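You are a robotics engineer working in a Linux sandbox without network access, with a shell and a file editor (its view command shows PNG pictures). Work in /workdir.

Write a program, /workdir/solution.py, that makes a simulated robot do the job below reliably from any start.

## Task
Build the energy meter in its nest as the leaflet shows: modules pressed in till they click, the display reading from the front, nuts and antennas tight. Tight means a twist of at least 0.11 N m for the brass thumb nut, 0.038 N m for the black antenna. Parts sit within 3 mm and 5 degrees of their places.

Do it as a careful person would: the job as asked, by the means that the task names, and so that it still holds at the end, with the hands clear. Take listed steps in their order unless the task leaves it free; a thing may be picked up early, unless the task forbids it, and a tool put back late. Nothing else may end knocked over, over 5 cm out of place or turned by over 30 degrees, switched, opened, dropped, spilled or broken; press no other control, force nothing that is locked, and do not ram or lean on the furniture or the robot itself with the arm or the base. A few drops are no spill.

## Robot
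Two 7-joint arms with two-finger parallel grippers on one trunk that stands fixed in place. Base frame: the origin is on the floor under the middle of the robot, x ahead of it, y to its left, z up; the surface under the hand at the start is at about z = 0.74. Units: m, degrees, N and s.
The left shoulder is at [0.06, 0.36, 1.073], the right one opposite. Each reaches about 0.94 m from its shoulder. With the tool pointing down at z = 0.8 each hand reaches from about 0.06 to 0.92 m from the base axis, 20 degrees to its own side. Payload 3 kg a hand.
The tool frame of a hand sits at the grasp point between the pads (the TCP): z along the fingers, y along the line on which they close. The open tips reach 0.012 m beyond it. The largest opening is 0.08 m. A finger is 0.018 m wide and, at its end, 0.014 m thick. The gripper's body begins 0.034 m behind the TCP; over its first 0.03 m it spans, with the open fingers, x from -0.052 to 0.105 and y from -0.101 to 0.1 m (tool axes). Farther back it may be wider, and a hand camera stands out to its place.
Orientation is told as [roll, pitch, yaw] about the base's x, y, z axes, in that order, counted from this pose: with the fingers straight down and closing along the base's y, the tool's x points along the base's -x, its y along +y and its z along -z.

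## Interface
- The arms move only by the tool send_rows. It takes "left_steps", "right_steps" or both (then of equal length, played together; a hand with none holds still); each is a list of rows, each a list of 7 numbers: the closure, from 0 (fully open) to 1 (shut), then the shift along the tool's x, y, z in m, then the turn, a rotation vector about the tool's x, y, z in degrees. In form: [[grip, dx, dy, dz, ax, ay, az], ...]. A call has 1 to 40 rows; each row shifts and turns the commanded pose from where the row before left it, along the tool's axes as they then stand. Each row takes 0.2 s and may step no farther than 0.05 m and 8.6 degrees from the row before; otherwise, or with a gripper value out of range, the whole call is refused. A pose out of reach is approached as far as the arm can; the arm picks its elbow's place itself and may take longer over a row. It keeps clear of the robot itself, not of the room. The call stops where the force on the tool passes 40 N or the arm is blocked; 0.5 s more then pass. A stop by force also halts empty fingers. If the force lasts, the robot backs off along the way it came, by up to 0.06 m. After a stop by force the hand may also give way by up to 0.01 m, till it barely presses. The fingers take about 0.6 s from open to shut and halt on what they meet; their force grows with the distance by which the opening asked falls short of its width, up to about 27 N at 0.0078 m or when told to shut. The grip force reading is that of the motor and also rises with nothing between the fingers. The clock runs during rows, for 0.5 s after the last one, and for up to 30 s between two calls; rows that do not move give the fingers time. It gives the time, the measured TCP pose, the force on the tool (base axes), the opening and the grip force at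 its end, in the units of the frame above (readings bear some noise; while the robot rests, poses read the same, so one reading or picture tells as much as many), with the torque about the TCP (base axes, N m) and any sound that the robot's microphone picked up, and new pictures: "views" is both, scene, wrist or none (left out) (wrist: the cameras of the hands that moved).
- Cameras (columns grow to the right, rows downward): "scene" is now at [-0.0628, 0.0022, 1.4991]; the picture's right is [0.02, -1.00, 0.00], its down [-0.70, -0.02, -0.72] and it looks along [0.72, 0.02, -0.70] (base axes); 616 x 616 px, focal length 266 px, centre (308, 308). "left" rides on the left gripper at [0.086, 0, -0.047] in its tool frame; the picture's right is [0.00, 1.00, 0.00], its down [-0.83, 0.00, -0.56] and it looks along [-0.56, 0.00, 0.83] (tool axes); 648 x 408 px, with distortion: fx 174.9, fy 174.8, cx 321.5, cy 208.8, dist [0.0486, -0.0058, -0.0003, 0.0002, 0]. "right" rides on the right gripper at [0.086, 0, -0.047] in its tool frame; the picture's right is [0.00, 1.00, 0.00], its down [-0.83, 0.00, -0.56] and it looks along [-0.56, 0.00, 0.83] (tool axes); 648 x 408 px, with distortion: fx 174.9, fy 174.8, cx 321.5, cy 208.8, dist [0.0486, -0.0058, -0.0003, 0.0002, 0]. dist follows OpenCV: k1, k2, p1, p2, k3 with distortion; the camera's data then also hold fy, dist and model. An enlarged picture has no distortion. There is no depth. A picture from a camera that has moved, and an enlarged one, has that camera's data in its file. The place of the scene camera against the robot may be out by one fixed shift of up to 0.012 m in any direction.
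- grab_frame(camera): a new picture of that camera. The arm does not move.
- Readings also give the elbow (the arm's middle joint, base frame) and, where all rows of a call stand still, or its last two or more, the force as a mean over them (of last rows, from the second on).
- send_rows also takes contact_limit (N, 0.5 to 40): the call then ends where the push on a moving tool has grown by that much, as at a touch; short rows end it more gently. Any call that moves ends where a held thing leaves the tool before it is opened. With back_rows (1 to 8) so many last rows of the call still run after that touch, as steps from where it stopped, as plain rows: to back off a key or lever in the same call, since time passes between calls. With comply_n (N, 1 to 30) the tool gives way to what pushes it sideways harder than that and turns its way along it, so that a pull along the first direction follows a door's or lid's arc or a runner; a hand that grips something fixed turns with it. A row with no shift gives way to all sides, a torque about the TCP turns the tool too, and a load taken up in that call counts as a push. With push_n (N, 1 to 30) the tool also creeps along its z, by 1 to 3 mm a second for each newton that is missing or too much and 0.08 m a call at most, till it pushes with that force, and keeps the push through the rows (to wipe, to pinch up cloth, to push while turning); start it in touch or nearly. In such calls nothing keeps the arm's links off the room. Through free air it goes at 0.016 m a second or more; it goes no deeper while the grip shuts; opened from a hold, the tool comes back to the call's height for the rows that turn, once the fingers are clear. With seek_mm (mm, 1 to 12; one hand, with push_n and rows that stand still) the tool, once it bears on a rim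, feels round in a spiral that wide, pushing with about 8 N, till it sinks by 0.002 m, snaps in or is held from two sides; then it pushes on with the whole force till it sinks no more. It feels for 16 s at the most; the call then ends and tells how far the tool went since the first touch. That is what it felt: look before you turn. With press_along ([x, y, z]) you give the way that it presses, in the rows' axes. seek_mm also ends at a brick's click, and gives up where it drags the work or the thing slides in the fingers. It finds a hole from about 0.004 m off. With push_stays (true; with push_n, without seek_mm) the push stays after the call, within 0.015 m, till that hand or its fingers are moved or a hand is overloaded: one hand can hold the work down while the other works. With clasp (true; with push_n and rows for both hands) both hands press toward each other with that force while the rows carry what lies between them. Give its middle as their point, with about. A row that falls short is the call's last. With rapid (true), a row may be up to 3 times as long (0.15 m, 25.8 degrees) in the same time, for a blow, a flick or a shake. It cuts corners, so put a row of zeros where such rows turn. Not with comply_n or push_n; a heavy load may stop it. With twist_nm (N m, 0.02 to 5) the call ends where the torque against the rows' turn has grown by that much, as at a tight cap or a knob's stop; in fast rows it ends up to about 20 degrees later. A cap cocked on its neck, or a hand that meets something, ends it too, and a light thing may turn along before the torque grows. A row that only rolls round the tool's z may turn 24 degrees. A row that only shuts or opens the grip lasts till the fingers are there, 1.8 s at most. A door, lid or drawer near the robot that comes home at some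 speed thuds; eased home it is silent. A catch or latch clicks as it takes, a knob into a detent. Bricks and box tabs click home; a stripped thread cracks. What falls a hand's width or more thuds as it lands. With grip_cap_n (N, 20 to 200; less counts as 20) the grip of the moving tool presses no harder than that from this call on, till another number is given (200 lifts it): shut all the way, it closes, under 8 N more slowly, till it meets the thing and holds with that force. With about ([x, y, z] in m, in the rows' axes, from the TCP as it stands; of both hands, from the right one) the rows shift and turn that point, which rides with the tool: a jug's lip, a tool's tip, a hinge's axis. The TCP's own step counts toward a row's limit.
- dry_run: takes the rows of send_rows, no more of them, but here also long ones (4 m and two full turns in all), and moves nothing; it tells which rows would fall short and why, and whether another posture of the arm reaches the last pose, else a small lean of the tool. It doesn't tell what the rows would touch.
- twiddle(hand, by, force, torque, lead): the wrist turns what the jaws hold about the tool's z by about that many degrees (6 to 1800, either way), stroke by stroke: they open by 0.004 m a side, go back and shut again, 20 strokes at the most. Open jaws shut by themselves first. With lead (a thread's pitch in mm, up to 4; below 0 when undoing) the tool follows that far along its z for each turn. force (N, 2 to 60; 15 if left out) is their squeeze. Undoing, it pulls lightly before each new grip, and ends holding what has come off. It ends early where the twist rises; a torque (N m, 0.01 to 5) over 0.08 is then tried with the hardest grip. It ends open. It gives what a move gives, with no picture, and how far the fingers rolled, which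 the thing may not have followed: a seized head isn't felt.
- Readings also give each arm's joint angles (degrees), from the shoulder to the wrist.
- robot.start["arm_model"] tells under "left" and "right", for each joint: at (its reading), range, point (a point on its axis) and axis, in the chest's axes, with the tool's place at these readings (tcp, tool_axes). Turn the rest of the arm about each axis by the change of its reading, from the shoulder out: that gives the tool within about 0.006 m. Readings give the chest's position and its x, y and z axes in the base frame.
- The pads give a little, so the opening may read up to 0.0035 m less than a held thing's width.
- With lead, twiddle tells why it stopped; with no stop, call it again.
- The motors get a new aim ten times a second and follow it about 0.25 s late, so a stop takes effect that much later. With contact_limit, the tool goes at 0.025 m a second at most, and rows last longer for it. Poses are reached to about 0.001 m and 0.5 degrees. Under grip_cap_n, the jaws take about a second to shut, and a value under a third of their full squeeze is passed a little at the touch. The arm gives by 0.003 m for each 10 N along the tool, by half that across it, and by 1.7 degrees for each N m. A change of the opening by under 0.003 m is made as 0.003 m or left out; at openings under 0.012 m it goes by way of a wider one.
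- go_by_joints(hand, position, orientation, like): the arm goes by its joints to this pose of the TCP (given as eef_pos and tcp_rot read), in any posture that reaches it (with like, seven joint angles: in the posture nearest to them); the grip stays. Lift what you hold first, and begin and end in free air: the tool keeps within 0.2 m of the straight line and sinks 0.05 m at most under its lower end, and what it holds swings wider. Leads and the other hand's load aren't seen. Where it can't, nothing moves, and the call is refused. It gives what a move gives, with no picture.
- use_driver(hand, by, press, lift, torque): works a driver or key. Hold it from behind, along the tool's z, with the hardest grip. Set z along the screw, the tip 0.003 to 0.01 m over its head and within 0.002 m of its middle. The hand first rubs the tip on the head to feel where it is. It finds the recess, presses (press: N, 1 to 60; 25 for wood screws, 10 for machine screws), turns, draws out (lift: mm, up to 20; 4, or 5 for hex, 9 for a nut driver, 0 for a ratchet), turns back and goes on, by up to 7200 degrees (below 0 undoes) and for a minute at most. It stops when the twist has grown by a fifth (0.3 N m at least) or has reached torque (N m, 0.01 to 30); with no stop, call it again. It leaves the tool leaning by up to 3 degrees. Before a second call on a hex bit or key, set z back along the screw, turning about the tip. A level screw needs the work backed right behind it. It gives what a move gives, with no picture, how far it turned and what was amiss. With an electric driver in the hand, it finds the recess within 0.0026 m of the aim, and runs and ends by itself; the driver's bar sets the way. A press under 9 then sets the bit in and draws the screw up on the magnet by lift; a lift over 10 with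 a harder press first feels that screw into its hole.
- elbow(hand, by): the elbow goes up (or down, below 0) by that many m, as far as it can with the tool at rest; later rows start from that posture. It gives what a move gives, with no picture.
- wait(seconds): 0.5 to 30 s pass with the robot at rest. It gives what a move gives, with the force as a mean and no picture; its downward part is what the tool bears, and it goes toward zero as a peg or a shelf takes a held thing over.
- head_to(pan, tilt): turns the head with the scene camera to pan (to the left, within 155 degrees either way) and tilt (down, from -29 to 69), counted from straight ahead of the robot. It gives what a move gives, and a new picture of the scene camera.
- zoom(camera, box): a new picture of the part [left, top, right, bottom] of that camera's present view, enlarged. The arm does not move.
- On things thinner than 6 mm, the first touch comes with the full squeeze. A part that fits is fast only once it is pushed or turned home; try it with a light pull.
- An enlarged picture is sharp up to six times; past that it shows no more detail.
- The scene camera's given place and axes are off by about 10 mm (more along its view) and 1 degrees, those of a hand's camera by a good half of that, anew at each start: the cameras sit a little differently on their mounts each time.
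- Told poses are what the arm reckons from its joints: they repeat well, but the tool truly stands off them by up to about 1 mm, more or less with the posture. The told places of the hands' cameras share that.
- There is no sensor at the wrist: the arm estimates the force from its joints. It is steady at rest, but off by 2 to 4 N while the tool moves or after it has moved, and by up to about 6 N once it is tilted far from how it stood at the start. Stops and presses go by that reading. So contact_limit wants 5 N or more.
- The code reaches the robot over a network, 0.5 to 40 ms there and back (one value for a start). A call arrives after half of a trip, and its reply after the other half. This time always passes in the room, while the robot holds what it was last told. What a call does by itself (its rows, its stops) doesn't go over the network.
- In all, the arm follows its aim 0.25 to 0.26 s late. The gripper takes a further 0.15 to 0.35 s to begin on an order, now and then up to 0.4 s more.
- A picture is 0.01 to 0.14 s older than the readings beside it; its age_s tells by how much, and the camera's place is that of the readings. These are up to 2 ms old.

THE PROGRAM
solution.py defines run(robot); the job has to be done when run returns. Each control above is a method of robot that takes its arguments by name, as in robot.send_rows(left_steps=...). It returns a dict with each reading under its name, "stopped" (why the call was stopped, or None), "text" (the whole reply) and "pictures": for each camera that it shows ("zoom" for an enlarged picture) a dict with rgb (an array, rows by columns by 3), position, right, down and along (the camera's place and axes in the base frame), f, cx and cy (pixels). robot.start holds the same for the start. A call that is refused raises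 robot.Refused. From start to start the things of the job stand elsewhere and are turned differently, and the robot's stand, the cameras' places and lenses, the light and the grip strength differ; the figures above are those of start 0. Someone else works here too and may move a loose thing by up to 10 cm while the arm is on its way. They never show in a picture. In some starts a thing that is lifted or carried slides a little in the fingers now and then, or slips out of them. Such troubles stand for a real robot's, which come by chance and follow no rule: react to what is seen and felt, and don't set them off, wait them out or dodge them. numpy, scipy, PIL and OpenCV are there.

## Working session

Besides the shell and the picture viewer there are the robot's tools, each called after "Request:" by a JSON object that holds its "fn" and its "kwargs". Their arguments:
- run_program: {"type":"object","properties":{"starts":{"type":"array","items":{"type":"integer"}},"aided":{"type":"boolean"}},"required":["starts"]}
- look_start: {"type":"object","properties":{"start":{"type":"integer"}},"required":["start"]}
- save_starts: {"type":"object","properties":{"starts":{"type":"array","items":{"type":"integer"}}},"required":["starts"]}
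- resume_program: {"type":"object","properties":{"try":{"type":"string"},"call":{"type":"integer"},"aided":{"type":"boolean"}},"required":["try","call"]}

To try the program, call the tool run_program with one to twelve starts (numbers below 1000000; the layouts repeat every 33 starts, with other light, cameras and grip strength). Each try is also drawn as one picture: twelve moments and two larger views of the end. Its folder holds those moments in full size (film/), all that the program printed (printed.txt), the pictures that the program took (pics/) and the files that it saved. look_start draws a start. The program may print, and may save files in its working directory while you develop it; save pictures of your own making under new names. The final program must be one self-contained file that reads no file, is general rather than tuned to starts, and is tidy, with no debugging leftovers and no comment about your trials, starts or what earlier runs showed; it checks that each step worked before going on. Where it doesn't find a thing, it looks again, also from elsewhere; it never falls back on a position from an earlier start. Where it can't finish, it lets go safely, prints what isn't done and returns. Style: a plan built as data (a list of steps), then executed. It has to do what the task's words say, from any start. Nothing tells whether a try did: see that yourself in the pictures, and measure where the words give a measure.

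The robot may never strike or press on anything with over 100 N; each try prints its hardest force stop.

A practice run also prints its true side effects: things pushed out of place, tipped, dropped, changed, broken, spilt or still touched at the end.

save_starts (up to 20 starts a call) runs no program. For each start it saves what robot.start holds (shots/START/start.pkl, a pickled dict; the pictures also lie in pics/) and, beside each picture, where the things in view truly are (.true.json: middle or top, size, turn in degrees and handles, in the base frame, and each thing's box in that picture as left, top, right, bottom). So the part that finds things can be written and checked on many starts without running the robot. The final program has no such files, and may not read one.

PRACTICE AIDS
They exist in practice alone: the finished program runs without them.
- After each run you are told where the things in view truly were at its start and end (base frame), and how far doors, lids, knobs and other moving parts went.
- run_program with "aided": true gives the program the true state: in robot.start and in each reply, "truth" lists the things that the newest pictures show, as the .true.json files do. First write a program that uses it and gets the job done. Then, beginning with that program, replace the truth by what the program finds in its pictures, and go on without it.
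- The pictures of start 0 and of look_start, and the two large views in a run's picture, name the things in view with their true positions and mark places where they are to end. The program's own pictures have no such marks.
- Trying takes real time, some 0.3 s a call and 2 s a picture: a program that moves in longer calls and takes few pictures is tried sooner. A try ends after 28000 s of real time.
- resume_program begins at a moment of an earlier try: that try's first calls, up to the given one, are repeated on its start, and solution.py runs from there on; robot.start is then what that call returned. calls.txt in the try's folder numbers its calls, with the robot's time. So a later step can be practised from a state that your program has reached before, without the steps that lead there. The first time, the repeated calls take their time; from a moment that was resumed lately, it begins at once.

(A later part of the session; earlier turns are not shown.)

```bash
cd /workdir/dev; cat src/10_frames.py src/15_solids.py src/20_pictures.py src/30_arm.py
```

```text
import itertools
from dataclasses import dataclass, field, replace
from functools import cache, cached_property

import cv2
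import numpy as np
from scipy import ndimage
from scipy.optimize import least_squares
from scipy.spatial.transform import Rotation


class Trouble(Exception):
    """A step did not go as planned; it may be tried again."""


class Failure(Exception):
    """A step went wrong in a way that trying again would not mend."""


# ---------------------------------------------------------------- frames

def shift(x=0.0, y=0.0, z=0.0):
    pose = np.eye(4)
    pose[:3, 3] = x, y, z
    return pose


def spin(vector):
    """The turn about a rotation vector given in degrees."""
    pose = np.eye(4)
    pose[:3, :3] = cv2.Rodrigues(np.radians(np.asarray(vector, float)))[0]
    return pose


def turn(axis, degrees):
    return spin(np.eye(3)["xyz".index(axis)] * degrees)


def inv(pose):
    out = np.eye(4)
    out[:3, :3] = pose[:3, :3].T
    out[:3, 3] = -pose[:3, :3].T @ pose[:3, 3]
    return out


def apply(pose, points):
    return np.asarray(points, float) @ pose[:3, :3].T + pose[:3, 3]


def spots(x, y, z):
    """The points with all combinations of these coordinates."""
    return np.array(list(itertools.product(*(np.atleast_1d(v) for v in (x, y, z)))), float)


def raised(pose, height):
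    return shift(0, 0, height) @ pose


def unit(vector):
    return vector / (np.linalg.norm(vector, axis=-1, keepdims=True) + 1e-12)


def wrap(degrees, period=360.0):
    return (degrees + period / 2) % period - period / 2


def rotvec(pose):
    return np.degrees(Rotation.from_matrix(pose[:3, :3]).as_rotvec())


def apart(a, b):
    """Distance and angle between two poses."""
    return np.linalg.norm(a[:3, 3] - b[:3, 3]), np.linalg.norm(rotvec(inv(a) @ b))


def angle(u, v):
    return np.degrees(np.arccos(np.clip(unit(np.asarray(u, float)) @ unit(np.asarray(v, float)), -1, 1)))


def heading(pose):
    return np.degrees(np.arctan2(pose[1, 0], pose[0, 0]))


def nudged(pose, x, axes=np.eye(4)):
    """The pose shifted by x[:3] and turned about its origin by x[3:], both along the given axes."""
    out = spin(axes[:3, :3] @ x[3:6]) @ pose
    out[:3, 3] = pose[:3, 3] + axes[:3, :3] @ x[:3]
    return out


UP = np.array([0.0, 0.0, 1.0])
DOWN = np.diag([-1.0, 1.0, -1.0, 1.0])


def tool_pose(at, yaw=0.0, pitch=0.0, roll=0.0):
    """A pose of the tool; a positive pitch lifts its camera side."""
    return shift(*at) @ turn("z", yaw) @ DOWN @ turn("y", pitch) @ turn("x", roll)


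def tool_angles(pose):
    """Yaw, pitch and roll as tool_pose takes them."""
    yaw, pitch, roll = Rotation.from_matrix(DOWN[:3, :3] @ pose[:3, :3]).as_euler("ZYX", degrees=True)
    return np.array([-yaw, pitch, roll])


# ---------------------------------------------------------------- solids
# A box is a 4 x 4 matrix that maps the cube from -1 to 1 onto it; a solid is an array of boxes.

FAR = 30.0


def box(x, y, z):
    """A box from its three ranges; a single number stands for as much to either side."""
    low, high = np.array([r if np.ndim(r) else (-r, r) for r in (x, y, z)], float).T
    return shift(*(low + high) / 2) @ np.diag([*(high - low) / 2, 1])


def corners(solid):
    cube = np.array(list(itertools.product((-1, 1), (-1, 1), (-1, 1), (1,))))
    return (np.reshape(solid, (-1, 4, 4)) @ cube.T).transpose(0, 2, 1).reshape(-1, 4)[:, :3]


def clearance(solids, obstacles):
    """For each of the solids, how far it stays from the obstacles at least; zero or less where they meet."""
    if len(solids) > 1000:
        return np.concatenate([clearance(some, obstacles) for some in np.array_split(solids, 2)])
    reach, extent = np.abs(solids[..., :3, :3]).sum(-1), np.abs(obstacles[:, :3, :3]).sum(-1)
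    low, high = (solids[..., :3, 3] - reach).min((0, 1), initial=np.inf), (solids[..., :3, 3] + reach).max((0, 1), initial=-np.inf)
    near = np.all((obstacles[:, :3, 3] + extent > low - FAR) & (obstacles[:, :3, 3] - extent < high + FAR), axis=1)
    obstacles, extent = obstacles[near], extent[near]
    loose = (np.abs(solids[:, :, None, :3, 3] - obstacles[:, :3, 3]) - reach[:, :, None] - extent).max(-1)
    i, j, k = np.nonzero(loose < FAR)
    a, b = solids[i, j, :3], obstacles[k, :3]
    u, v = unit(a[..., :3].transpose(0, 2, 1)), unit(b[..., :3].transpose(0, 2, 1))
    axes = np.concatenate([u, v, unit(np.cross(u[:, :, None], v[:, None]).reshape(-1, 9, 3))], 1)
    gaps = np.abs(axes @ (a - b)[..., 3:])[..., 0] - np.abs(axes @ a[..., :3]).sum(-1) - np.abs(axes @ b[..., :3]).sum(-1)
    out = np.full(len(solids), FAR)
    np.minimum.at(out, i, gaps.max(1, initial=-FAR))
    return out


def free_room(places, obstacles):
    """How much room there is round each of some places on the table, up to five times FAR."""
    return sum(np.maximum(clearance(np.array([[shift(*place) @ box(half, half, (2, 40))] for place in places]), obstacles), 0)
               for half in FAR * np.arange(5) + 0.1)


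def hidden(points, eye, solid):
    """Which of the points the solid hides from the eye."""
    into = np.linalg.inv(solid)[:, :3]
    start = (into @ np.r_[eye, 1])[:, :, None]
    way = into[..., :3] @ (points - eye).T + 1e-9
    a, b = (-1 - start) / way, (1 - start) / way
    enter, leave = np.minimum(a, b).max(1), np.maximum(a, b).min(1)
    return ((enter < leave) & (enter < 1 - 1 / np.linalg.norm(points - eye, axis=1)) & (leave > 0)).any(0)


# ---------------------------------------------------------------- edges of shapes
# Edges are arrays of samples; each row holds a point and the edge's direction there.

def line(a, b, count=10, margin=0.1):
    a, b = np.asarray(a, float), np.asarray(b, float)
    out = np.empty((count, 6))
    out[:, :3] = a + (b - a) * (margin + (1 - 2 * margin) * np.arange(count)[:, None] / (count - 1))
    out[:, 3:] = unit(b - a)
    return out


def arc(centre, radius, count=16, middle=0.0, half=np.pi):
    a = middle + half * ((np.arange(count) + 0.5) * 2 / count - 1)
    cos, sin, zero = np.cos(a), np.sin(a), 0 * a
    return np.array([radius * cos, radius * sin, zero, -sin, cos, zero]).T + [*centre, 0, 0, 0]


def rim(centre, radius, eye, near, count=10, half=1.3):
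    """The part of a level circle that lies toward the eye, or away from it."""
    toward = np.arctan2(eye[1] - centre[1], eye[0] - centre[0])
    return arc(centre, radius, count, toward + (0 if near else np.pi), half)


def flanks(centre, radius, low, high, eye, count=8):
    """The two outlines of an upright cylinder."""
    toward = np.arctan2(eye[1] - centre[1], eye[0] - centre[0])
    distance = np.hypot(eye[0] - centre[0], eye[1] - centre[1])
    if distance < 2 * radius:
        return np.empty((0, 6))
    feet = [(centre[0] + radius * np.cos(a), centre[1] + radius * np.sin(a))
            for a in toward + np.arccos(radius / distance) * np.array([-1, 1])]
    return np.vstack([line((*foot, low), (*foot, high), count) for foot in feet])


def oblong(centre, half_x, half_y, count=10, margin=0.12):
    ends = np.asarray(centre, float) + np.array([[-1, -1, 0], [1, -1, 0], [1, 1, 0], [-1, 1, 0]]) * [half_x, half_y, 0]
    return np.vstack([line(ends[i - 1], ends[i], count, margin) for i in range(4)])


def walls(centre, half, low, high, eye, inside=False, count=8):
    """The outline of four upright walls, seen from outside them or through their opening."""
    out = []
    for axis, side in itertools.product((0, 1), (-1, 1)):
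        facing = side * (eye[axis] - centre[axis]) > half[axis]
        middle = np.array([*centre, high if facing == inside else low], float)
        middle[axis] += side * half[axis]
        along = np.eye(3)[1 - axis] * half[1 - axis]
        out.append(line(middle - along, middle + along, count, 0.22))
    return np.vstack(out)


def block(centre, half, eye, rounding=0.5, count=8):
    """The outline of a block with rounded edges, and more sparsely the edges within that outline."""
    out, eye, half = [np.empty((0, 6))], eye - centre, np.asarray(half, float)
    for k, s, t in itertools.product(range(3), (-1, 1), (-1, 1)):
        i, j = (k + 1) % 3, (k + 2) % 3
        u, v = s * eye[i] - half[i], t * eye[j] - half[j]
        if max(u, v) > 0:
            inner = min(u, v) > 0
            outward = unit(np.array([1.0, 1.0]) if inner else np.abs([v, u]))
            ends = np.zeros((2, 3))
            ends[:, [i, j]] = (half[[i, j]] - rounding * (1 - outward)) * [s, t]
            ends[:, k] = -half[k], half[k]
            out.append(line(*(ends + centre), count // 2 if inner else count, 0.16))
    return np.vstack(out)


def bevelled(half, eye, bevel=0.65, rounding=1.2):
    """The edges of a block about the origin whose upright edges are rounded and whose top and bottom are bevelled."""
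    half, out = np.asarray(half, float), []
    for i, side, end in itertools.product((0, 1), (-1, 1), (-1, 1)):
        u, v = side * eye[i] - half[i], end * eye[2] - half[2]
        for (across, up), facing in (((bevel, 0), v), ((0, bevel), u)):
            if max(facing, u + v) > 0:
                middle = np.eye(3)[i] * side * (half[i] - across) + UP * end * (half[2] - up)
                along = np.eye(3)[1 - i] * half[1 - i]
                out.append(line(middle - along, middle + along, 4 if min(facing, u + v) > 0 else 8, 0.2))
    for signs in spots((-1, 1), (-1, 1), 0):
        u, v, _ = signs * eye - half
        if u * v < 0:
            foot = signs * (half - rounding * (1 - unit(np.abs([v, u, 0]))))
            out.append(line(foot - UP * half[2], foot + UP * half[2], 8, 0.16))
    return np.vstack(out)


def tube(radius, bore, half, eye, rounding=0.3):
    """The edges of an upright tube about the origin."""
    out = [flanks((0, 0), radius, -half, half, eye)]
    for side in (-1, 1):
        end = (0, 0, side * (half - rounding / 2))
        if side * eye[2] > half + 0.2 * np.hypot(*eye[:2]):
            out += [arc(end, radius - rounding / 2, 20), arc((0, 0, side * half), bore, 14)]
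        elif np.hypot(*eye[:2]) > 2 * radius:
            out.append(rim(end, radius - rounding / 2, eye, near=True))
    return np.vstack(out)


def placed(pose, edges):
    return np.hstack([apply(pose, edges[:, :3]), edges[:, 3:] @ pose[:3, :3].T])


# ---------------------------------------------------------------- pictures

DIRECTIONS = 8


@dataclass
class View:
    """A picture with its camera's pose, the solid that may hide things in it, and the tool's pose for a hand's camera."""
    rgb: np.ndarray
    pose: np.ndarray
    f: float
    centre: np.ndarray
    screen: np.ndarray = field(default_factory=lambda: np.empty((0, 4, 4)))
    tool: np.ndarray = None

    @property
    def eye(self):
        return self.pose[:3, 3]

    @cached_property
    def tones(self):
        return cv2.GaussianBlur(np.sqrt(self.rgb * 255), (0, 0), 0.8)

    @cached_property
    def edge_maps(self):
        """For each direction, how clearly an edge runs across it at each pixel or right beside it, from 0 to 1."""
        dx, dy = (cv2.Sobel(self.tones, -1, *order, scale=1 / 8) for order in ((1, 0), (0, 1)))
        xx, xy, yy = (dx * dx).sum(2), (dx * dy).sum(2), (dy * dy).sum(2)
        energy = xx + yy + 1e-6
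        strength = energy / (energy + 0.02 + 4 * np.median(energy))
        return np.array([cv2.GaussianBlur(strength * ((np.cos(a) ** 2 * xx + np.sin(2 * a) * xy + np.sin(a) ** 2 * yy) / energy) ** 4,
                                          (0, 0), 0.5) for a in np.arange(DIRECTIONS) * np.pi / DIRECTIONS], np.float32)

    def pixels(self, points):
        q = (np.asarray(points, float) - self.eye) @ self.pose[:3, :3]
        return self.centre + self.f * q[..., :2] / np.maximum(q[..., 2:], 1.0)

    def rays(self, pixels):
        flat = (np.asarray(pixels, float) - self.centre) / self.f
        return np.concatenate([flat, np.ones_like(flat[..., :1])], -1) @ self.pose[:3, :3].T

    def at_height(self, pixels, z):
        rays = self.rays(pixels)
        return self.eye + rays * ((z - self.eye[2]) / np.minimum(rays[..., 2], -1e-3))[..., None]

    def shows(self, points):
        pixels = self.pixels(points)
        inside = np.all((pixels >= 3) & (pixels < np.array(self.rgb.shape[1::-1]) - 4), axis=-1)
        return inside & ~hidden(points, self.eye, self.screen)

    def scale(self, point):
        """Pixels for each millimetre at a point."""
        return self.f / max((point - self.eye) @ self.pose[:3, 2], 20.0)

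    def aimed_at(self, point, half, grain):
        """The picture as a camera in the same place would take it of the point: half mm round it, grain mm to a pixel."""
        along = unit(point - self.eye)
        right = unit(np.cross(self.pose[:3, 1], along))
        pose = self.pose.copy()
        pose[:3, :3] = np.array([right, np.cross(along, right), along]).T
        size = int(half / grain)
        out = View(None, pose, np.linalg.norm(point - self.eye) / grain, np.full(2, float(size)), self.screen, self.tool)
        grid = np.stack(np.meshgrid(*2 * [np.arange(2 * size + 1)]), -1)
        shrink = self.scale(point) * grain
        rgb = cv2.GaussianBlur(self.rgb, (0, 0), 0.4 * shrink) if shrink > 2 else self.rgb
        out.rgb = sample(rgb, self.pixels(self.eye + 100 * out.rays(grid)))
        return out


def sample(image, pixels):
    grid = np.asarray(pixels, np.float32)
    count = grid.size // 2
    rows = np.resize(grid, (count // 256 + 1, 256, 2))
    values = cv2.remap(image, rows, None, cv2.INTER_LINEAR, borderMode=cv2.BORDER_REPLICATE)
    return values.reshape(rows.size // 2, -1)[:count].reshape(grid.shape[:-1] + image.shape[2:])


def edge_normals(view, edges):
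    pixels = view.pixels(edges[:, :3])
    along = unit(view.pixels(edges[:, :3] + 0.01 * edges[:, 3:]) - pixels)
    return pixels, along[:, ::-1] * [1, -1]


def direction_bins(normals):
    return np.rint(np.arctan2(normals[:, 1], normals[:, 0]) * DIRECTIONS / np.pi).astype(int) % DIRECTIONS


def edge_support(view, candidates, blur=3.0):
    """For each set of edges, how strongly the blurred picture's edges run along it."""
    tones = cv2.GaussianBlur(view.tones, (0, 0), blur)
    pixels, normals = edge_normals(view, candidates.reshape(-1, 6))
    slope = np.linalg.norm(sample(tones, pixels + blur * normals) - sample(tones, pixels - blur * normals), axis=1)
    return np.minimum(slope, 3.0).reshape(candidates.shape[:2]).sum(1)


def find_edges(tones, pixels, normals, reach):
    """How far along its normal each sample finds an edge in the picture, and whether it does."""
    steps = np.arange(-np.ceil(reach) - 1, np.ceil(reach) + 1.01, 0.5)
    across = pixels[:, None] + steps[None, :, None] * normals[:, None]
    beside = normals[:, None, ::-1] * [-1.5, 1.5]
    profile = sum(sample(tones, across + k * beside) for k in (-1, 0, 1)) / 3
    slope = np.linalg.norm(profile[:, 2:] - profile[:, :-2], axis=2)
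    steps = steps[2:-2]
    peak = (slope[:, 1:-1] >= slope[:, 2:]) & (slope[:, 1:-1] > slope[:, :-2])
    score = peak * np.minimum(slope[:, 1:-1], 1.0 + 0.3 * slope[:, 1:-1]) * np.exp(-(steps / reach) ** 2)
< truncated lines 364-391 >
... 1)
            twist = np.radians(np.cross(points - pose[:3, 3], push))
            rows.append(np.c_[push @ frame, twist @ frame, offsets, np.full(len(points), window)][found])
            looked += len(points)
        slope, miss, window = np.split(np.vstack(rows), [6, 7], axis=1)
        miss, window, step = miss[:, 0], window[:, 0], np.zeros(6)
        off = np.r_[(pose[:3, 3] - prior[:3, 3]) @ frame, rotvec(pose @ inv(prior)) @ frame]
        for narrowing in np.geomspace(0.6, 0.25, 6):
            width = narrowing * window
            weight = 1 / (1 + ((miss - slope @ step) / width) ** 2) ** 2 / np.maximum(1.0, width) ** 2 / 4
            normal = slope.T @ (slope * weight[:, None]) + np.diag(spread ** -2)
            step = np.linalg.solve(normal, slope.T @ (weight * miss) - off / spread ** 2)
        pose = nudged(pose, step, axes)
    return Fit(pose, np.sum(np.abs(miss - slope @ step) < 0.6 * window) / max(looked, 16))


# ---------------------------------------------------------------- the robot

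FULL_GAP = 80.0
TIP, PAD_TOP, PAD_HALF = 12.0, -5.4, 8.7
CAMERA_AXES = np.array([[0, -0.8267, -0.5626], [1, 0, 0], [0, -0.5626, 0.8267]])
CAMERA_AT = np.array([86.0, 0.0, -47.0])

# The hand without its fingers: body, rear box, camera, camera bracket, wrist.
HAND = np.array([box(21, 102, (-56, -33.5)), box(31, 104, (-105, -56)), box((-53, -28), 20, (-110, -45.5)),
                 shift(89, 0, -68) @ turn("y", -32) @ box(12.7, 14, 12.7), box((20, 95), 15, (-105, -72)),
                 box(52, 52, (-260, -100))])

# The finger on the tool's +y side, with y counted from its pad: its solid, and the edges that the hand's camera sees.
FINGER = np.array([box(PAD_HALF, (0, 14.4), (PAD_TOP, TIP)), shift(0, 16, -13) @ turn("x", 30) @ box(10.3, 3.8, 8.5),
                   box(10.5, (16, 26), (-35, -20))])
FINGER_EDGES = np.array([
    [(-8.59, 8.2, -5.52), (-8.54, 0.3, -5.33)], [(-8.5, 8.1, -5.7), (8.5, 8.09, -5.67)],
    [(8.67, 9.5, -5.2), (8.69, 9.55, 9.0)], [(7.19, 9.9, 11.29), (7.08, 1.0, 11.16)],
    [(8.7, 14.49, -5.3), (8.44, 14.48, 8.4)], [(8.72, 15.69, -5.4), (10.08, 24.04, -20.05)],
    [(-9.12, 8.04, -5.64), (-10.33, 16.45, -20.21)],
])


def fingers(gap):
    return np.concatenate([turn("z", a) @ shift(0, gap / 2, 0) @ FINGER for a in (0, 180)])


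def finger_edges(gap):
    return np.vstack([line(*(ends + [0, gap / 2, 0]) * [1, side, 1], 14) for ends in FINGER_EDGES for side in (1, -1)])


def camera_pose(picture):
    """The camera's pose as the robot tells it."""
    pose = shift(*np.asarray(picture["position"]) * 1000)
    u, _, vt = np.linalg.svd(np.array([picture[k] for k in ("right", "down", "along")], float).T)
    pose[:3, :3] = u @ vt
    return pose


class Camera:
    """A camera that takes enlarged pictures, with its mounting error and its colour cast taken out."""

    def __init__(self, robot, name):
        self.robot, self.name = robot, name
        self.lens = robot.start["pictures"][name]
        self.size = np.array(self.lens["rgb"].shape[1::-1])
        self.error = np.eye(4)
        self.gain = np.full(3, 1 / 255, np.float32)

    def frame(self, told, points):
        """The corners of the part of the whole picture that shows the points, from that told pose."""
        q = apply(inv(told @ self.error), points)
        flat = q[:, :2] / np.maximum(q[:, 2:], 5.0)
        k1, k2 = self.lens.get("dist", (0, 0))[:2]
        r2 = np.minimum((flat ** 2).sum(1, keepdims=True), 5.0)
        pixels = flat * (1 + k1 * r2 + k2 * r2 ** 2) * self.lens["f"] + [self.lens["cx"], self.lens["cy"]]
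        return pixels.min(0), pixels.max(0)

    def zoom(self, low, high):
        """The told pose of the camera, and a picture of that part of its view."""
        least = self.size / 13
        half, middle = np.maximum((high - low) / 2, least), np.clip((low + high) / 2, least, self.size - least)
        part = np.r_[np.maximum(middle - half, 0), np.minimum(middle + half, self.size)]
        picture = self.robot.zoom(camera=self.name, box=np.round(part, 1).tolist())["pictures"]["zoom"]
        told = camera_pose(picture)
        centre = np.array([picture["cx"], picture["cy"]]) - 0.5
        return told, View(picture["rgb"].astype(np.float32) * self.gain, told @ self.error, picture["f"], centre)

    def balance(self, view, points, true_colour):
        """Set the colours right by points that mostly show a known colour."""
        self.gain = self.gain * np.float32(true_colour / np.median(sample(view.rgb, view.pixels(points[view.shows(points)])), axis=0))


class Arm:
    """One arm: its motions, its gripper and its camera."""

    def __init__(self, robot, name):
        self.robot, self.name = robot, name
        self.side = 1 if name == "left" else -1
        chest = np.array(robot.start["chest position"]) * 1000
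        self.shoulder = chest + np.array(robot.start["arm_model"][name]["point"][0]) * 1000
        self.park = tool_pose((400, self.side * 455, 1000))
        self.camera = Camera(robot, name)
        self.offsets, self.shunned = [], []
        self.opening, self.clicked = FULL_GAP, False
        self.read(robot.start)
        self.aim = self.pose.copy()

    def read(self, reply):
        self.reply = reply
        self.pose = shift(*np.array(reply[self.name + "_eef_pos"]) * 1000)
        self.pose[:3, :3] = Rotation.from_euler("xyz", reply[self.name + "_tcp_rot"], degrees=True).as_matrix() @ DOWN[:3, :3]
        self.gap = reply[self.name + "_finger_gap"] * 1000
        self.force = np.array(reply[self.name + "_contact_force"])
        self.clicked |= "snap" in str(reply.get("heard"))
        return reply

    @property
    def parked(self):
        return apart(self.aim, self.park)[0] < 20

    def posture(self, poses):
        """For each pose of the tool, with the elbow up: the span from shoulder to wrist, and the wrist's twist, bend and roll."""
        def dot(a, b):
            return (a * b).sum(-1, keepdims=True)

        z = poses[:, :3, 2]
        flange = poses[:, :3, 3] - 207 * z - self.shoulder
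        forearm = unit(unit(flange * [1, 1, 0]) - 0.45 * UP)
        for _ in range(5):
            out = unit(forearm - z * dot(forearm, z))
            wrist = flange - 88 * out
            span = np.clip(np.sqrt(dot(wrist, wrist)), 100, 719)
            dip = np.arccos((span ** 2 + 392.8 ** 2 - 326.6 ** 2) / (2 * span * 392.8)) + np.radians(12.1)
            across = unit(np.cross(UP, wrist))
            forearm = unit(wrist) * np.cos(dip) + np.cross(across, unit(wrist)) * np.sin(dip)
        twist, bend = np.degrees(np.arccos(np.clip([dot(np.cross(out, z), across), dot(forearm, z)], -1, 1)))
        roll = self.side * np.degrees(np.arctan2(dot(out, poses[:, :3, 1]), -dot(out, poses[:, :3, 0])))
        return np.hstack([span, twist, bend, wrap(roll - 45)]).T

    def strain(self, poses):
        """How near each pose of the tool is to the limits of the arm, or to poses that it shuns: 0 at ease, 1 at about the limit."""
        span, twist, bend, roll = self.posture(poses)
        crowding = np.linalg.norm(poses[:, :2, 3] - self.park[:2, 3] * [1, -1], axis=1)
        limits = [(400 - crowding) / 150, (span - 670) / 38, (360 - span) / 90, (32 - bend) / 20, (twist - 70) / 45,
                  (np.abs(roll) - 135) / 22, 0 * span]
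        for pose in self.shunned:
            off = (poses - pose) ** 2
            limits.append(1.6 * np.exp(-off[:, :2, 3].sum(1) / 900 - off[:, :3, :3].sum((1, 2)) / 0.6))
        return np.max(limits, axis=0)

    def unwound(self, pose):
        """The tool's place, lean and yaw, the yaw counted so that turning between two of them keeps within the wrist's range."""
        out, lean = pose[:3, 3] - self.shoulder, unit(np.cross(pose[:3, 2], UP)) * angle(pose[:3, 2], -UP)
        near = np.degrees(np.arctan2(out[1], out[0])) - self.side * (45 + self.posture(pose[None])[3, 0])
        return np.r_[pose[:3, 3], lean[:2], near + wrap(heading(spin(-lean) @ pose @ DOWN) - near)]

    def between(self, a, b, step):
        """Poses from a to b that speed up and slow down, step apart at the most."""
        first = self.unwound(a)
        change = self.unwound(b) - first
        change[5] = wrap(change[5]) if abs(wrap(change[5])) < 12 else change[5]
        rows = max(np.linalg.norm(change[:3]) / step, (np.hypot(*change[3:5]) + abs(change[5])) / 8)
        if rows <= 1:
            return [b]
        index = np.arange(int(np.ceil(rows)) + 2)
        speed = np.minimum((np.minimum(index, index[::-1]) + 0.5) / 2, 1.0)
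        return [shift(*x[:3]) @ spin((*x[3:5], 0)) @ turn("z", x[5]) @ DOWN for x in first + np.outer(np.cumsum(speed) / speed.sum(), change)]

    def path(self, goals, step):
        return [pose for a, b in zip((self.aim, *goals), goals) for pose in self.between(a, b, step)]

    def rows(self, poses):
        closure = float(np.clip(1 - self.opening / FULL_GAP, 0, 1))
        steps = [inv(a) @ b for a, b in zip((self.aim, *poses), poses)]
        return {self.name + "_steps": [[closure, *np.round(step[:3, 3] / 1000, 6).tolist(), *np.round(rotvec(step), 4).tolist()]
                                       for step in steps]}

    def manages(self, goals):
        """Whether a dry run gets the tool through the goals."""
        poses = self.path(goals, 45)
        return "fall short" not in self.robot.dry_run(**self.rows(poses[::-(len(poses) // 41 + 1)][::-1]))["text"]

    def play(self, poses, **options):
        """Send the poses as rows; the reply tells why they stopped, if they did."""
        for first in range(0, len(poses), 40):
            self.read(self.robot.send_rows(**self.rows(poses[first:first + 40]), **options))
            self.aim = poses[first:first + 40][-1]
            if self.reply["stopped"]:
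                break
        distance, turned = apart(self.aim, self.pose)
        if self.reply["stopped"] or "push_n" in options or distance > 4 or turned > 2:
            self.aim = self.pose.copy()
        return self.reply

    def go(self, *goals, step=45.0):
        """Move through free air by way of the goals."""
        for way in (goals, goals[-1:]):
            if self.play(self.path(way, step))["stopped"]:
                raise Trouble(f"the {self.name} arm was stopped: {self.reply['stopped']}")
            distance, turned = apart(self.pose, goals[-1])
            if distance < 4 and turned < 2:
                return
            if distance > 20:
                break
        self.shunned.append(goals[-1])
        raise Trouble(f"the {self.name} arm fell short")

    def rise(self, height):
        """Go straight up as far as the arm can, up to that much."""
        self.play(self.path([raised(self.aim, height)], 20))

    def unwind(self):
        """Rise well above the table, and go by the joints into a plain posture."""
        self.rise(max(1050 - self.aim[2, 3], 0))
        self.read(self.robot.go_by_joints(hand=self.name, position=[0.52, 0.2 * self.side, 1.05], orientation=[0, 0, 0],
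                                          like=[19, -10, 0, 133, 0, 55, 19]))
        self.aim = self.pose.copy()

    def straighten(self):
        """Bring the elbow back up; over many moves it wanders aside, toward the wall or into the head's view."""
        def joint(number):
            return self.reply[self.name + "_joint angles"][number - 1]

        if abs(joint(3)) > 20:
            self.read(self.robot.elbow(hand=self.name, by=0.3))
        if self.parked and (abs(joint(3)) > 45 or joint(6) < 0):
            self.unwind()
            self.go(self.park)

    def feel(self, goal, limit, step=4.0):
        """Move slowly till the goal is reached or the push grows by limit newtons; whether something was touched."""
        return bool(self.play(self.between(self.aim, goal, step), contact_limit=limit)["stopped"])

    def push(self, force, **options):
        """Push along the tool with that many newtons, then draw back till the push is gone."""
        self.play([self.aim] * (3 if options else 15), push_n=force, **options)
        for _ in range(3):
            if self.force[2] > 5:
                back = 0.5 * self.force[2]
                self.play([raised(self.aim, share * back) for share in (0.3, 0.7, 1, 1)])
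                self.settle()
        self.aim = self.pose.copy()

    def twist(self, degrees, torque, lead):
        """Turn what is between the fingers, stroke by stroke; how far they rolled, and whether the torque was reached."""
        reply = self.read(self.robot.twiddle(hand=self.name, by=degrees, force=15, torque=torque, lead=lead))
        self.aim, self.opening = self.pose.copy(), self.gap
        return reply.get("fingers rolled", 0), "torque" in str(reply["stopped"])

    def settle(self):
        """Rest a moment, and bring the reckoning of the commanded pose closer to the measured one."""
        self.read(self.robot.wait(seconds=0.5))
        miss = np.r_[self.pose[:3, 3] - self.aim[:3, 3], rotvec(self.pose @ inv(self.aim))]
        self.aim = nudged(self.aim, 0.4 * miss)

    def grip(self, opening, rows=1, **options):
        self.opening = opening
        return self.play([self.aim] * rows, **options)

    def mount(self):
        """The pose of the camera in the tool's frame, as the robot tells it."""
        pose = shift(*(np.mean(self.offsets, axis=0) if self.offsets else CAMERA_AT))
        pose[:3, :3] = CAMERA_AXES
        return pose

    def look(self, points):
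        """An enlarged picture of the points, from where the arm rests."""
        told, view = self.camera.zoom(*self.camera.frame(self.pose @ self.mount(), points))
        self.offsets.append(apply(inv(self.pose), told[:3, 3]))
        view.tool = told @ inv(self.mount())
        view.screen = view.tool @ fingers(self.gap)
        return view

    def calibrate(self):
        """Find how the camera sits on its mount, from the edges of the fingers at two openings."""
        views, edges = [], []
        for opening in (FULL_GAP, 24.0):
            self.grip(opening, rows=5)
            self.settle()
            view = self.look(corners(self.pose @ box(20, opening / 2 + 26, (-25, 19))))
            views.append(View(view.rgb, np.eye(4), view.f, view.centre))
            edges.append(finger_edges((opening + self.gap) / 2))
        edges = {id(view): placed(inv(self.mount()), some) for view, some in zip(views, edges)}
        shifts = np.array(list(itertools.product(np.arange(-15, 15.1, 1.5), repeat=3)))
        support = sum(edge_support(view, edges[id(view)][::3] + np.c_[shifts, 0 * shifts][:, None]) for view in views)
        fit = fit_pose(views, lambda view, _: edges[id(view)], np.eye(4), [10, 10, 10, 1, 1, 1], (2, 1.5, 1, 0.6, 0.4, 0.3),
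                       start=shift(*shifts[support.argmax()]))
        if fit.share < 0.55:
            raise Trouble(f"the {self.name} camera does not see the fingers")
        self.camera.error = inv(fit.pose)
```

```bash
cd /workdir/dev; sed -n 200,249p src/20_pictures.py; cat src/40_parts.py src/45_bench.py
```

```text
    across = pixels[:, None] + steps[None, :, None] * normals[:, None]
    beside = normals[:, None, ::-1] * [-1.5, 1.5]
    profile = sum(sample(tones, across + k * beside) for k in (-1, 0, 1)) / 3
    slope = np.linalg.norm(profile[:, 2:] - profile[:, :-2], axis=2)
    steps = steps[2:-2]
    peak = (slope[:, 1:-1] >= slope[:, 2:]) & (slope[:, 1:-1] > slope[:, :-2])
    score = peak * np.minimum(slope[:, 1:-1], 1.0 + 0.3 * slope[:, 1:-1]) * np.exp(-(steps / reach) ** 2)
    best, row = score.argmax(1), np.arange(len(score))
    a, b, c = (slope[row, best + k] for k in range(3))
    return steps[best] + 0.25 * (a - c) / np.minimum(a - 2 * b + c, -1e-6), score.max(1) > 0.1


@dataclass
class Fit:
    """A pose, and the share of its edges that the pictures bear out."""
    pose: np.ndarray
    share: float


def fit_pose(views, edges_in, prior, spread, reaches, axes=np.eye(4), start=None):
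    """Fit a thing's pose so that its edges lie on the edges in the pictures.

    edges_in(view, pose) gives the edges in the thing's own frame. spread says how far the pose may be from
    the prior, in mm and degrees along the axes; reaches says how far, in mm, each round looks for the edges.
    """
    spread, pose, frame = np.asarray(spread, float), prior if start is None else start, axes[:3, :3]
    for reach in reaches:
        rows, looked = [], 0
        for view in views:
            edges = placed(pose, edges_in(view, pose))
            window = float(np.clip(reach * view.scale(edges[:, :3].mean(0)), 1.5, 30))
            edges = edges[view.shows(edges[:, :3])]
            points, (pixels, normals) = edges[:, :3], edge_normals(view, edges)
            offsets, found = find_edges(view.tones, pixels, normals, window)
            push = np.stack([((view.pixels(points + 1e-3 * e) - pixels) * normals).sum(1) / 1e-3 for e in np.eye(3)], 1)
            twist = np.radians(np.cross(points - pose[:3, 3], push))
            rows.append(np.c_[push @ frame, twist @ frame, offsets, np.full(len(points), window)][found])
            looked += len(points)
        slope, miss, window = np.split(np.vstack(rows), [6, 7], axis=1)
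        miss, window, step = miss[:, 0], window[:, 0], np.zeros(6)
        off = np.r_[(pose[:3, 3] - prior[:3, 3]) @ frame, rotvec(pose @ inv(prior)) @ frame]
        for narrowing in np.geomspace(0.6, 0.25, 6):
            width = narrowing * window
            weight = 1 / (1 + ((miss - slope @ step) / width) ** 2) ** 2 / np.maximum(1.0, width) ** 2 / 4
            normal = slope.T @ (slope * weight[:, None]) + np.diag(spread ** -2)
            step = np.linalg.solve(normal, slope.T @ (weight * miss) - off / spread ** 2)
        pose = nudged(pose, step, axes)
    return Fit(pose, np.sum(np.abs(miss - slope @ step) < 0.6 * window) / max(looked, 16))


# ---------------------------------------------------------------- the parts
# A board's frame lies in the middle of its top face with x toward the terminal or the antenna sockets.
# A small part's frame lies in its middle with z up; on the meter, its x runs along the boards.

@dataclass(eq=False)
class Kind:
    """What a part looks like, how it may lie, and where the fingers may take it.

    colours pairs a colour with points at which it shows. rests are the turns in which the part lies on a level
    surface, alike those that leave it as it is, guises those that only the mark on its top tells apart. A grip from
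    above is a frame on its top, the width there along that frame's y, and how far the finger tips reach below it.
    Let go at one of its tilts, the part rocks back onto its face.
    """
    name: str
    solid: np.ndarray
    edges: object
    colours: list
    rests: list
    alike: list
    grips: list
    round: bool = False
    flat: bool = False
    mark: np.ndarray = None
    guises: list = field(default_factory=lambda: LEVEL)
    tilts: tuple = (0,)

    @cached_property
    def hull(self):
        return corners(self.solid)

    @cached_property
    def radius(self):
        return np.linalg.norm(self.hull, axis=1).max()


def colour(hue=(0, 360), saturation=(0, 1), value=(0, 9)):
    """The test for a colour in a picture that is balanced so that the bare table is a grey of about 0.6."""
    return lambda hsv: np.all((hsv >= [hue[0], saturation[0], value[0]]) & (hsv <= [hue[1], saturation[1], value[1]]), axis=-1)


GREEN = colour((95, 150), (0.45, 1), (0.08, 9))
PURPLE = colour((245, 300), (0.4, 1), (0.08, 9))
ORANGE = colour((15, 45), (0.5, 1), (0.25, 9))
BLUE = colour((198, 232), (0.64, 1), (0.12, 9))
BRASS = colour((32, 75), (0.35, 1), (0.1, 9))
BROWN = colour((10, 48), (0.2, 1), (0.06, 0.55))
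BLACK = colour(value=(0, 0.2))
WHITE = colour(saturation=(0, 0.25), value=(0.18, 9))

LEVEL = [np.eye(4)]
HALF_TURNS = [turn("z", a) for a in (0, 180)]
FOUR_WAYS = [*HALF_TURNS, turn("x", 180), turn("y", 180)]
MARK_GRAIN = 0.125
SPINS = [turn("z", a) for a in range(0, 360, 15)]
STUDS = [(-80, 21), (-80, -21), (50, 21), (50, -21)]
POSTS = [(78, 18), (78, -18)]


def board_edges(sockets, eye):
    out = [oblong((0, 0, 0), 90, 28, 16, 0.06)]
    out += [arc((*stud, 0), radius, 14) for stud in STUDS for radius in (5.3, 3.0)]
    for x, half_x, half_y in sockets:
        out += [walls((x, 0), (half_x + 2.2, half_y + 2.2), 0, 3.6, eye, count=5),
                walls((x, 0), (half_x + 0.5, half_y + 0.5), 0, 3.6, eye, inside=True, count=5)]
    return np.vstack(out)


def power_edges(eye):
    return np.vstack([board_edges([(-54, 11, 17), (-22, 7, 10), (2, 7, 10), (26, 7, 10)], eye),
                      block((73, 0, 7.5), (9, 20, 7.5), eye)])


def logic_edges(eye):
    return np.vstack([board_edges([(-48, 20, 13), (22, 15, 11)], eye), rim((-10, 0, 10.7), 6.3, eye, near=False),
                      *(flanks(post, 3.1, 4, 9, eye, 4) for post in POSTS)])


def cover_edges(eye):
    return np.vstack([oblong((0, 0, 0), 73, 28, 16, 0.06), oblong((-33, 0, 0), 18, 11), oblong((21.25, 10.65, 0), 30, 6.05),
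                      *(arc((x, y, 0), 3.1, 14) for x, y, _ in spots((-65, 65), (-21, 21), 0))])


def antenna_edges(eye):
    return np.vstack([flanks((0, 0), 5.9, -29, -15, eye, 5), flanks((0, 0), 5.3, -11, 33, eye, 12),
                      rim((0, 0, -38), 5.7, eye, near=True), rim((0, 0, -30.2), 5.9, eye, near=True),
                      rim((0, 0, 36), 4.6, eye, near=False, half=1.0)])


def nest_edges(eye):
    out = [oblong((0, 0, 0), 96, 33, 16)]
    for stud in STUDS:
        out += [flanks(stud, 2.5, 10, 43, eye), flanks(stud, 2.5, 48, 55, eye, 3), rim((*stud, 4.4), 5.3, eye, near=True, count=6), arc((*stud, 57), 1.4, 6)]
    return np.vstack(out)


def nut_edges(eye):
    return np.vstack([flanks((0, 0), 9.3, -4, 4.5, eye), arc((0, 0, 6.5), 8.6, 20), arc((0, 0, 6.5), 2.8, 14),
                      rim((0, 0, -4.5), 9, eye, near=True)])


def stencil(half, lines=(), frame=None):
    """The mark on a face of these half sizes: lines of text, each with its x and y range, or an embossed oblong."""
    ink = np.zeros(np.rint(2 * np.array(half[::-1]) / MARK_GRAIN).astype(int), np.float32)

    def pixel(x, y):
        return round((half[0] + x) / MARK_GRAIN), round((half[1] - y) / MARK_GRAIN)

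    for text, x, y in lines:
        sheet = cv2.putText(np.zeros((90, 500), np.uint8), text, (9, 60), cv2.FONT_HERSHEY_SIMPLEX, 2, 1, 7)
        left, top, width, height = cv2.boundingRect(sheet)
        (a, b), (c, d) = pixel(x[0], y[1]), pixel(x[1], y[0])
        ink[b:d, a:c] = cv2.resize(sheet[top:top + height, left:left + width].astype(np.float32), (c - a, d - b))
    if frame:
        a = np.radians(np.arange(5, 360, 10))
        ring = np.c_[np.cos(a), np.sin(a)]
        cv2.polylines(ink, [np.array([pixel(*p) for p in 1.6 * ring + np.sign(ring) * (np.array(frame) - 1.6)])], True, 1, 2)
    return cv2.GaussianBlur(ink, (0, 0), 2)


def module(name, half, colours, mark, face=None, outline=None, alike=LEVEL, guises=FOUR_WAYS):
    """A block that is pressed into a socket; face gives the half sizes of an oblong on its top."""
    def edges(eye):
        lines = [oblong((0, 0, half[2]), *face, 6, 0.2)] if face and eye[2] > half[2] + 0.15 * np.hypot(*eye[:2]) else []
        return np.vstack([outline(half, eye) if outline else block(np.zeros(3), half, eye), *lines])
    grips = [(shift(z=half[2]), 2 * half[1], bite) for bite in (8.5, 7, 5.5)]
    return Kind(name, np.array([box(*half)]), edges, colours, [*LEVEL, turn("y", 90), turn("x", 90)], alike, grips,
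                mark=mark, guises=guises)


def turned(name, radius, half, bites, edges, colours, alike=SPINS, **more):
    return Kind(name, np.array([box(radius, radius, half)]), edges, colours, [*LEVEL, turn("y", 90)],
                alike, [(shift(z=half), 2 * radius, bite) for bite in bites], round=True, **more)


def board(name, solid, edges, colours, grips):
    return Kind(name, np.array(solid), edges, colours, LEVEL, LEVEL, grips, flat=True)


BY_THE_EDGES = [(shift(x), 56, bite) for bite in (4.2, 2.8) for x in (-15, 5, -35, -52)]
BARE = spots((-70, -35, 0, 35, 60), (-24, 24), 0)
POWER = board("power board", [box(90, 28, (-1.6, 0)), box((-67.2, 35.2), 12.2, (0, 3.8)), box((-67.2, -40.8), 19.2, (0, 3.8)),
                              box((64, 82), 20, (0, 15))],
              power_edges, [(GREEN, BARE), (ORANGE, spots((67, 79), (-15, 0, 15), 15))],
              [*BY_THE_EDGES, *((shift(x, 0, 3.8), 24.4, 3) for x in (2, -22, 26)), (shift(73, 0, 15), 40, 10), (shift(-54, 0, 3.8), 38.4, 3),
               (shift(73, 0, 15) @ turn("z", 90), 18, 10)])
LOGIC = board("logic board", [box(90, 28, (-1.6, 0)), box((-70.2, 39.2), 15.2, (0, 3.8)), box((-16.3, -3.7), 6.3, (0, 10.7)),
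                              box((73.5, 82.5), 22.5, (0, 9.5))],
              logic_edges, [(PURPLE, BARE), (BRASS, spots(78, (-18, 18), (3, 6))), (BLACK, spots((-12, -8), (-3, 3), 8))],
              [*BY_THE_EDGES, (shift(-10, 0, 10.7), 12.6, 6.5), (shift(22, 0, 3.8), 26.4, 3), (shift(-48, 0, 3.8), 30.4, 3),
               *((shift(-10, 0, 10.7) @ turn("z", a), 12.6, 6) for a in (90, 45, -45))])
COVER = board("cover", [box(73, 28, (-18, 0))], cover_edges,
              [(WHITE, spots((-58, -12, 25, 58), (-22, 22), 0)), (colour((200, 240), (0.35, 1)), spots((-7, 49.5), (6, 10, 15), 0))],
              [(shift(x), 56, 7) for x in (0, 20, -20, 40, -40)])
SUPPLY = module("supply module", (11, 17, 8), [(BLACK, spots((-7, 0, 7), (-12, 12), (-4, 6)))],
                stencil((8.5, 5.5), [("Haldruk", (-7.4, 7.4), (0.1, 3.1)), ("5 V 3 W", (-7.4, 7.4), (-3.7, -0.8))]))
TRANSFORMER = module("transformer", (7, 10, 9.5), [(BLUE, spots((-5, 5), (-7, 0, 7), (-7, 0, 7)))], stencil((5.3, 8.3), frame=(4.5, 7.5)),
                     outline=bevelled, alike=HALF_TURNS, guises=[turn("x", a) for a in (0, 180, 90, 270)])
MARKED = {TRANSFORMER: module("transformer", (7, 10, 9.5), TRANSFORMER.colours, None, face=(4.5, 7.5), outline=bevelled)}
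DISPLAY = module("display", (20, 13, 6.5), [(WHITE, spots((-18, 0, 18), (-11, 11), (-4, 6)))],
                 stencil((15.5, 8.6), [("00000.0", (-14.4, 14.4), (-0.2, 5.6)), ("kWh", (3.7, 14.4), (-7.9, -4))]), face=(17, 9.9))
RADIO = module("radio module", (15, 11, 6.2), [(lambda hsv: BROWN(hsv) | WHITE(hsv), spots((-11, 0, 11), (-7, 7), (-4, 4))),
                                                (BROWN, spots((-12, 12), (-8, 8), -4))],
               stencil((9.5, 5), [("Ionbury", (-7.7, 7.7), (-0.1, 3.8)), ("RM-24", (-6.3, 6.3), (-3.9, -1))]), face=(12.5, 8.5))
SPACER = turned("spacer", 6, 12, (13, 10), lambda eye: tube(6, 2.9, 12, eye), [(WHITE, spots((-3, 3), (-3, 3), (-9, -4, 1)))],
                [*SPINS, *(pose @ turn("y", 180) for pose in SPINS)])
NUT = turned("thumb nut", 9, 6.5, (9.5, 7.5), nut_edges, [(BRASS, spots((-5, 5), (-5, 5), (-4, 0, 5)))], tilts=(0, 20, -20))
ANTENNA = turned("antenna", 5.9, 38, (18,), antenna_edges, [(BLACK, spots((-2, 2), (-2, 2), (-20, -5, 10, 25))), (BRASS, spots((-3, 3), (-3, 3), -37))])
NEST = board("nest", [box(104, 41, (-9, 0)), *(shift(*stud, 0) @ box(2.5, 2.5, (0, 57)) for stud in STUDS)], nest_edges,
             [(WHITE, spots((-60, -20, 20), (-15, 15), 0))], [])


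# ---------------------------------------------------------------- the bench
# The bench's frame lies on the table under the middle of the nest, with x toward the leaflet and y to the left.

TABLE_HEIGHT = 740.0
MAT = box((-123, 135), 349, (0, 8))
MAT_COLOUR = np.array([0.27, 0.415, 0.58])
ON_MAT = spots(np.arange(-110, 121, 10), np.arange(-330, 331, 10), 8)
NEST_ON_BENCH = shift(0, 0, 17) @ turn("z", -90)
FIXTURES = np.array([
    box(600, 900, (-50, 0)), MAT,
    *(shift(-34, -160 - 48 * k, 8) @ box(2, 2, (0, 9)) for k in range(4)),  # pegs for the spacers
    *(shift(-85, -155 - 52 * k, 8) @ box(2, 2, (0, 6)) for k in range(4)),  # pegs for the nuts
    *(shift(x, y, 8) @ box(20, 4, (0, 9)) for x, y, _ in spots((5, 90), (190, 270), 0)),  # rails for the boards
    box((-147, 350), (-700, -389), (0, 81)), box((-110, 330), (-700, -420), (0, 145)),  # bin, and what is heaped in it
    box((-150, 320), (390, 700), (0, 70)), box((-900, 600), (690, 800), (0, 1200)),  # tray and wall
])
LEAFLET_ON_BENCH = shift(176, 0, 0) @ turn("y", 27)
LEAFLET = np.array([box((0, 90), 209, (0, 305)), turn("y", -27) @ box((3, 195), 209, (0, 5))])
TABLE_EDGE = -395
OPEN_TABLE = np.array([box((TABLE_EDGE, 340), 389, 999), box((TABLE_EDGE, -148), 520, 999)])


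def within(solid, point):
    return bool((np.abs(np.linalg.inv(solid) @ np.r_[point, 1])[..., :3].max(-1) <= 1).any())


def bench_edges(eye):
    nest = placed(NEST_ON_BENCH, nest_edges(apply(inv(NEST_ON_BENCH), eye)))
    return np.vstack([oblong((6, 0, 8), 129, 349, 40, 0.04), nest])


class Ground:
    """What a loose part may lie on: the table, the mat, and the level solids on them."""

    def __init__(self, bench, *solids):
        boxes = np.concatenate([bench @ FIXTURES[:2], *solids])
        self.bench, self.into = bench, np.linalg.inv(boxes)[:, :2]
        self.tops = boxes[:, 2, 3] + np.abs(boxes[:, 2, 2])

    def heights(self, points):
        over = np.abs(self.into @ np.c_[points, np.ones(len(points))].T).max(1) <= 1
        return np.where(over, self.tops[:, None], self.tops[0]).max(0)

    def under(self, point):
        return np.r_[point[:2], self.heights(point[None])]

    def lifted(self, kind, pose):
        """The pose of a small part, raised as far as it seems to have sunk into the ground."""
        sunk = self.under(pose[:3, 3])[2] - apply(squared(kind, pose), kind.hull)[:, 2].min()
        return raised(pose, sunk) if 0 < sunk < 1.5 and not kind.flat else pose

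    def levels(self, point, reach):
        """The heights of the ground within reach of a point."""
        return np.unique(self.heights(point + reach * spots((-1, 0, 1), (-1, 0, 1), 0)))

    def places(self, view, pixels):
        """Where small things lie that the picture shows at these pixels."""
        out = view.at_height(pixels, self.tops[0] + 8)
        for level in np.unique(self.tops):
            points = view.at_height(pixels, level + 8)
            out = np.where(self.heights(points)[:, None] >= level, points, out)
        return out
```

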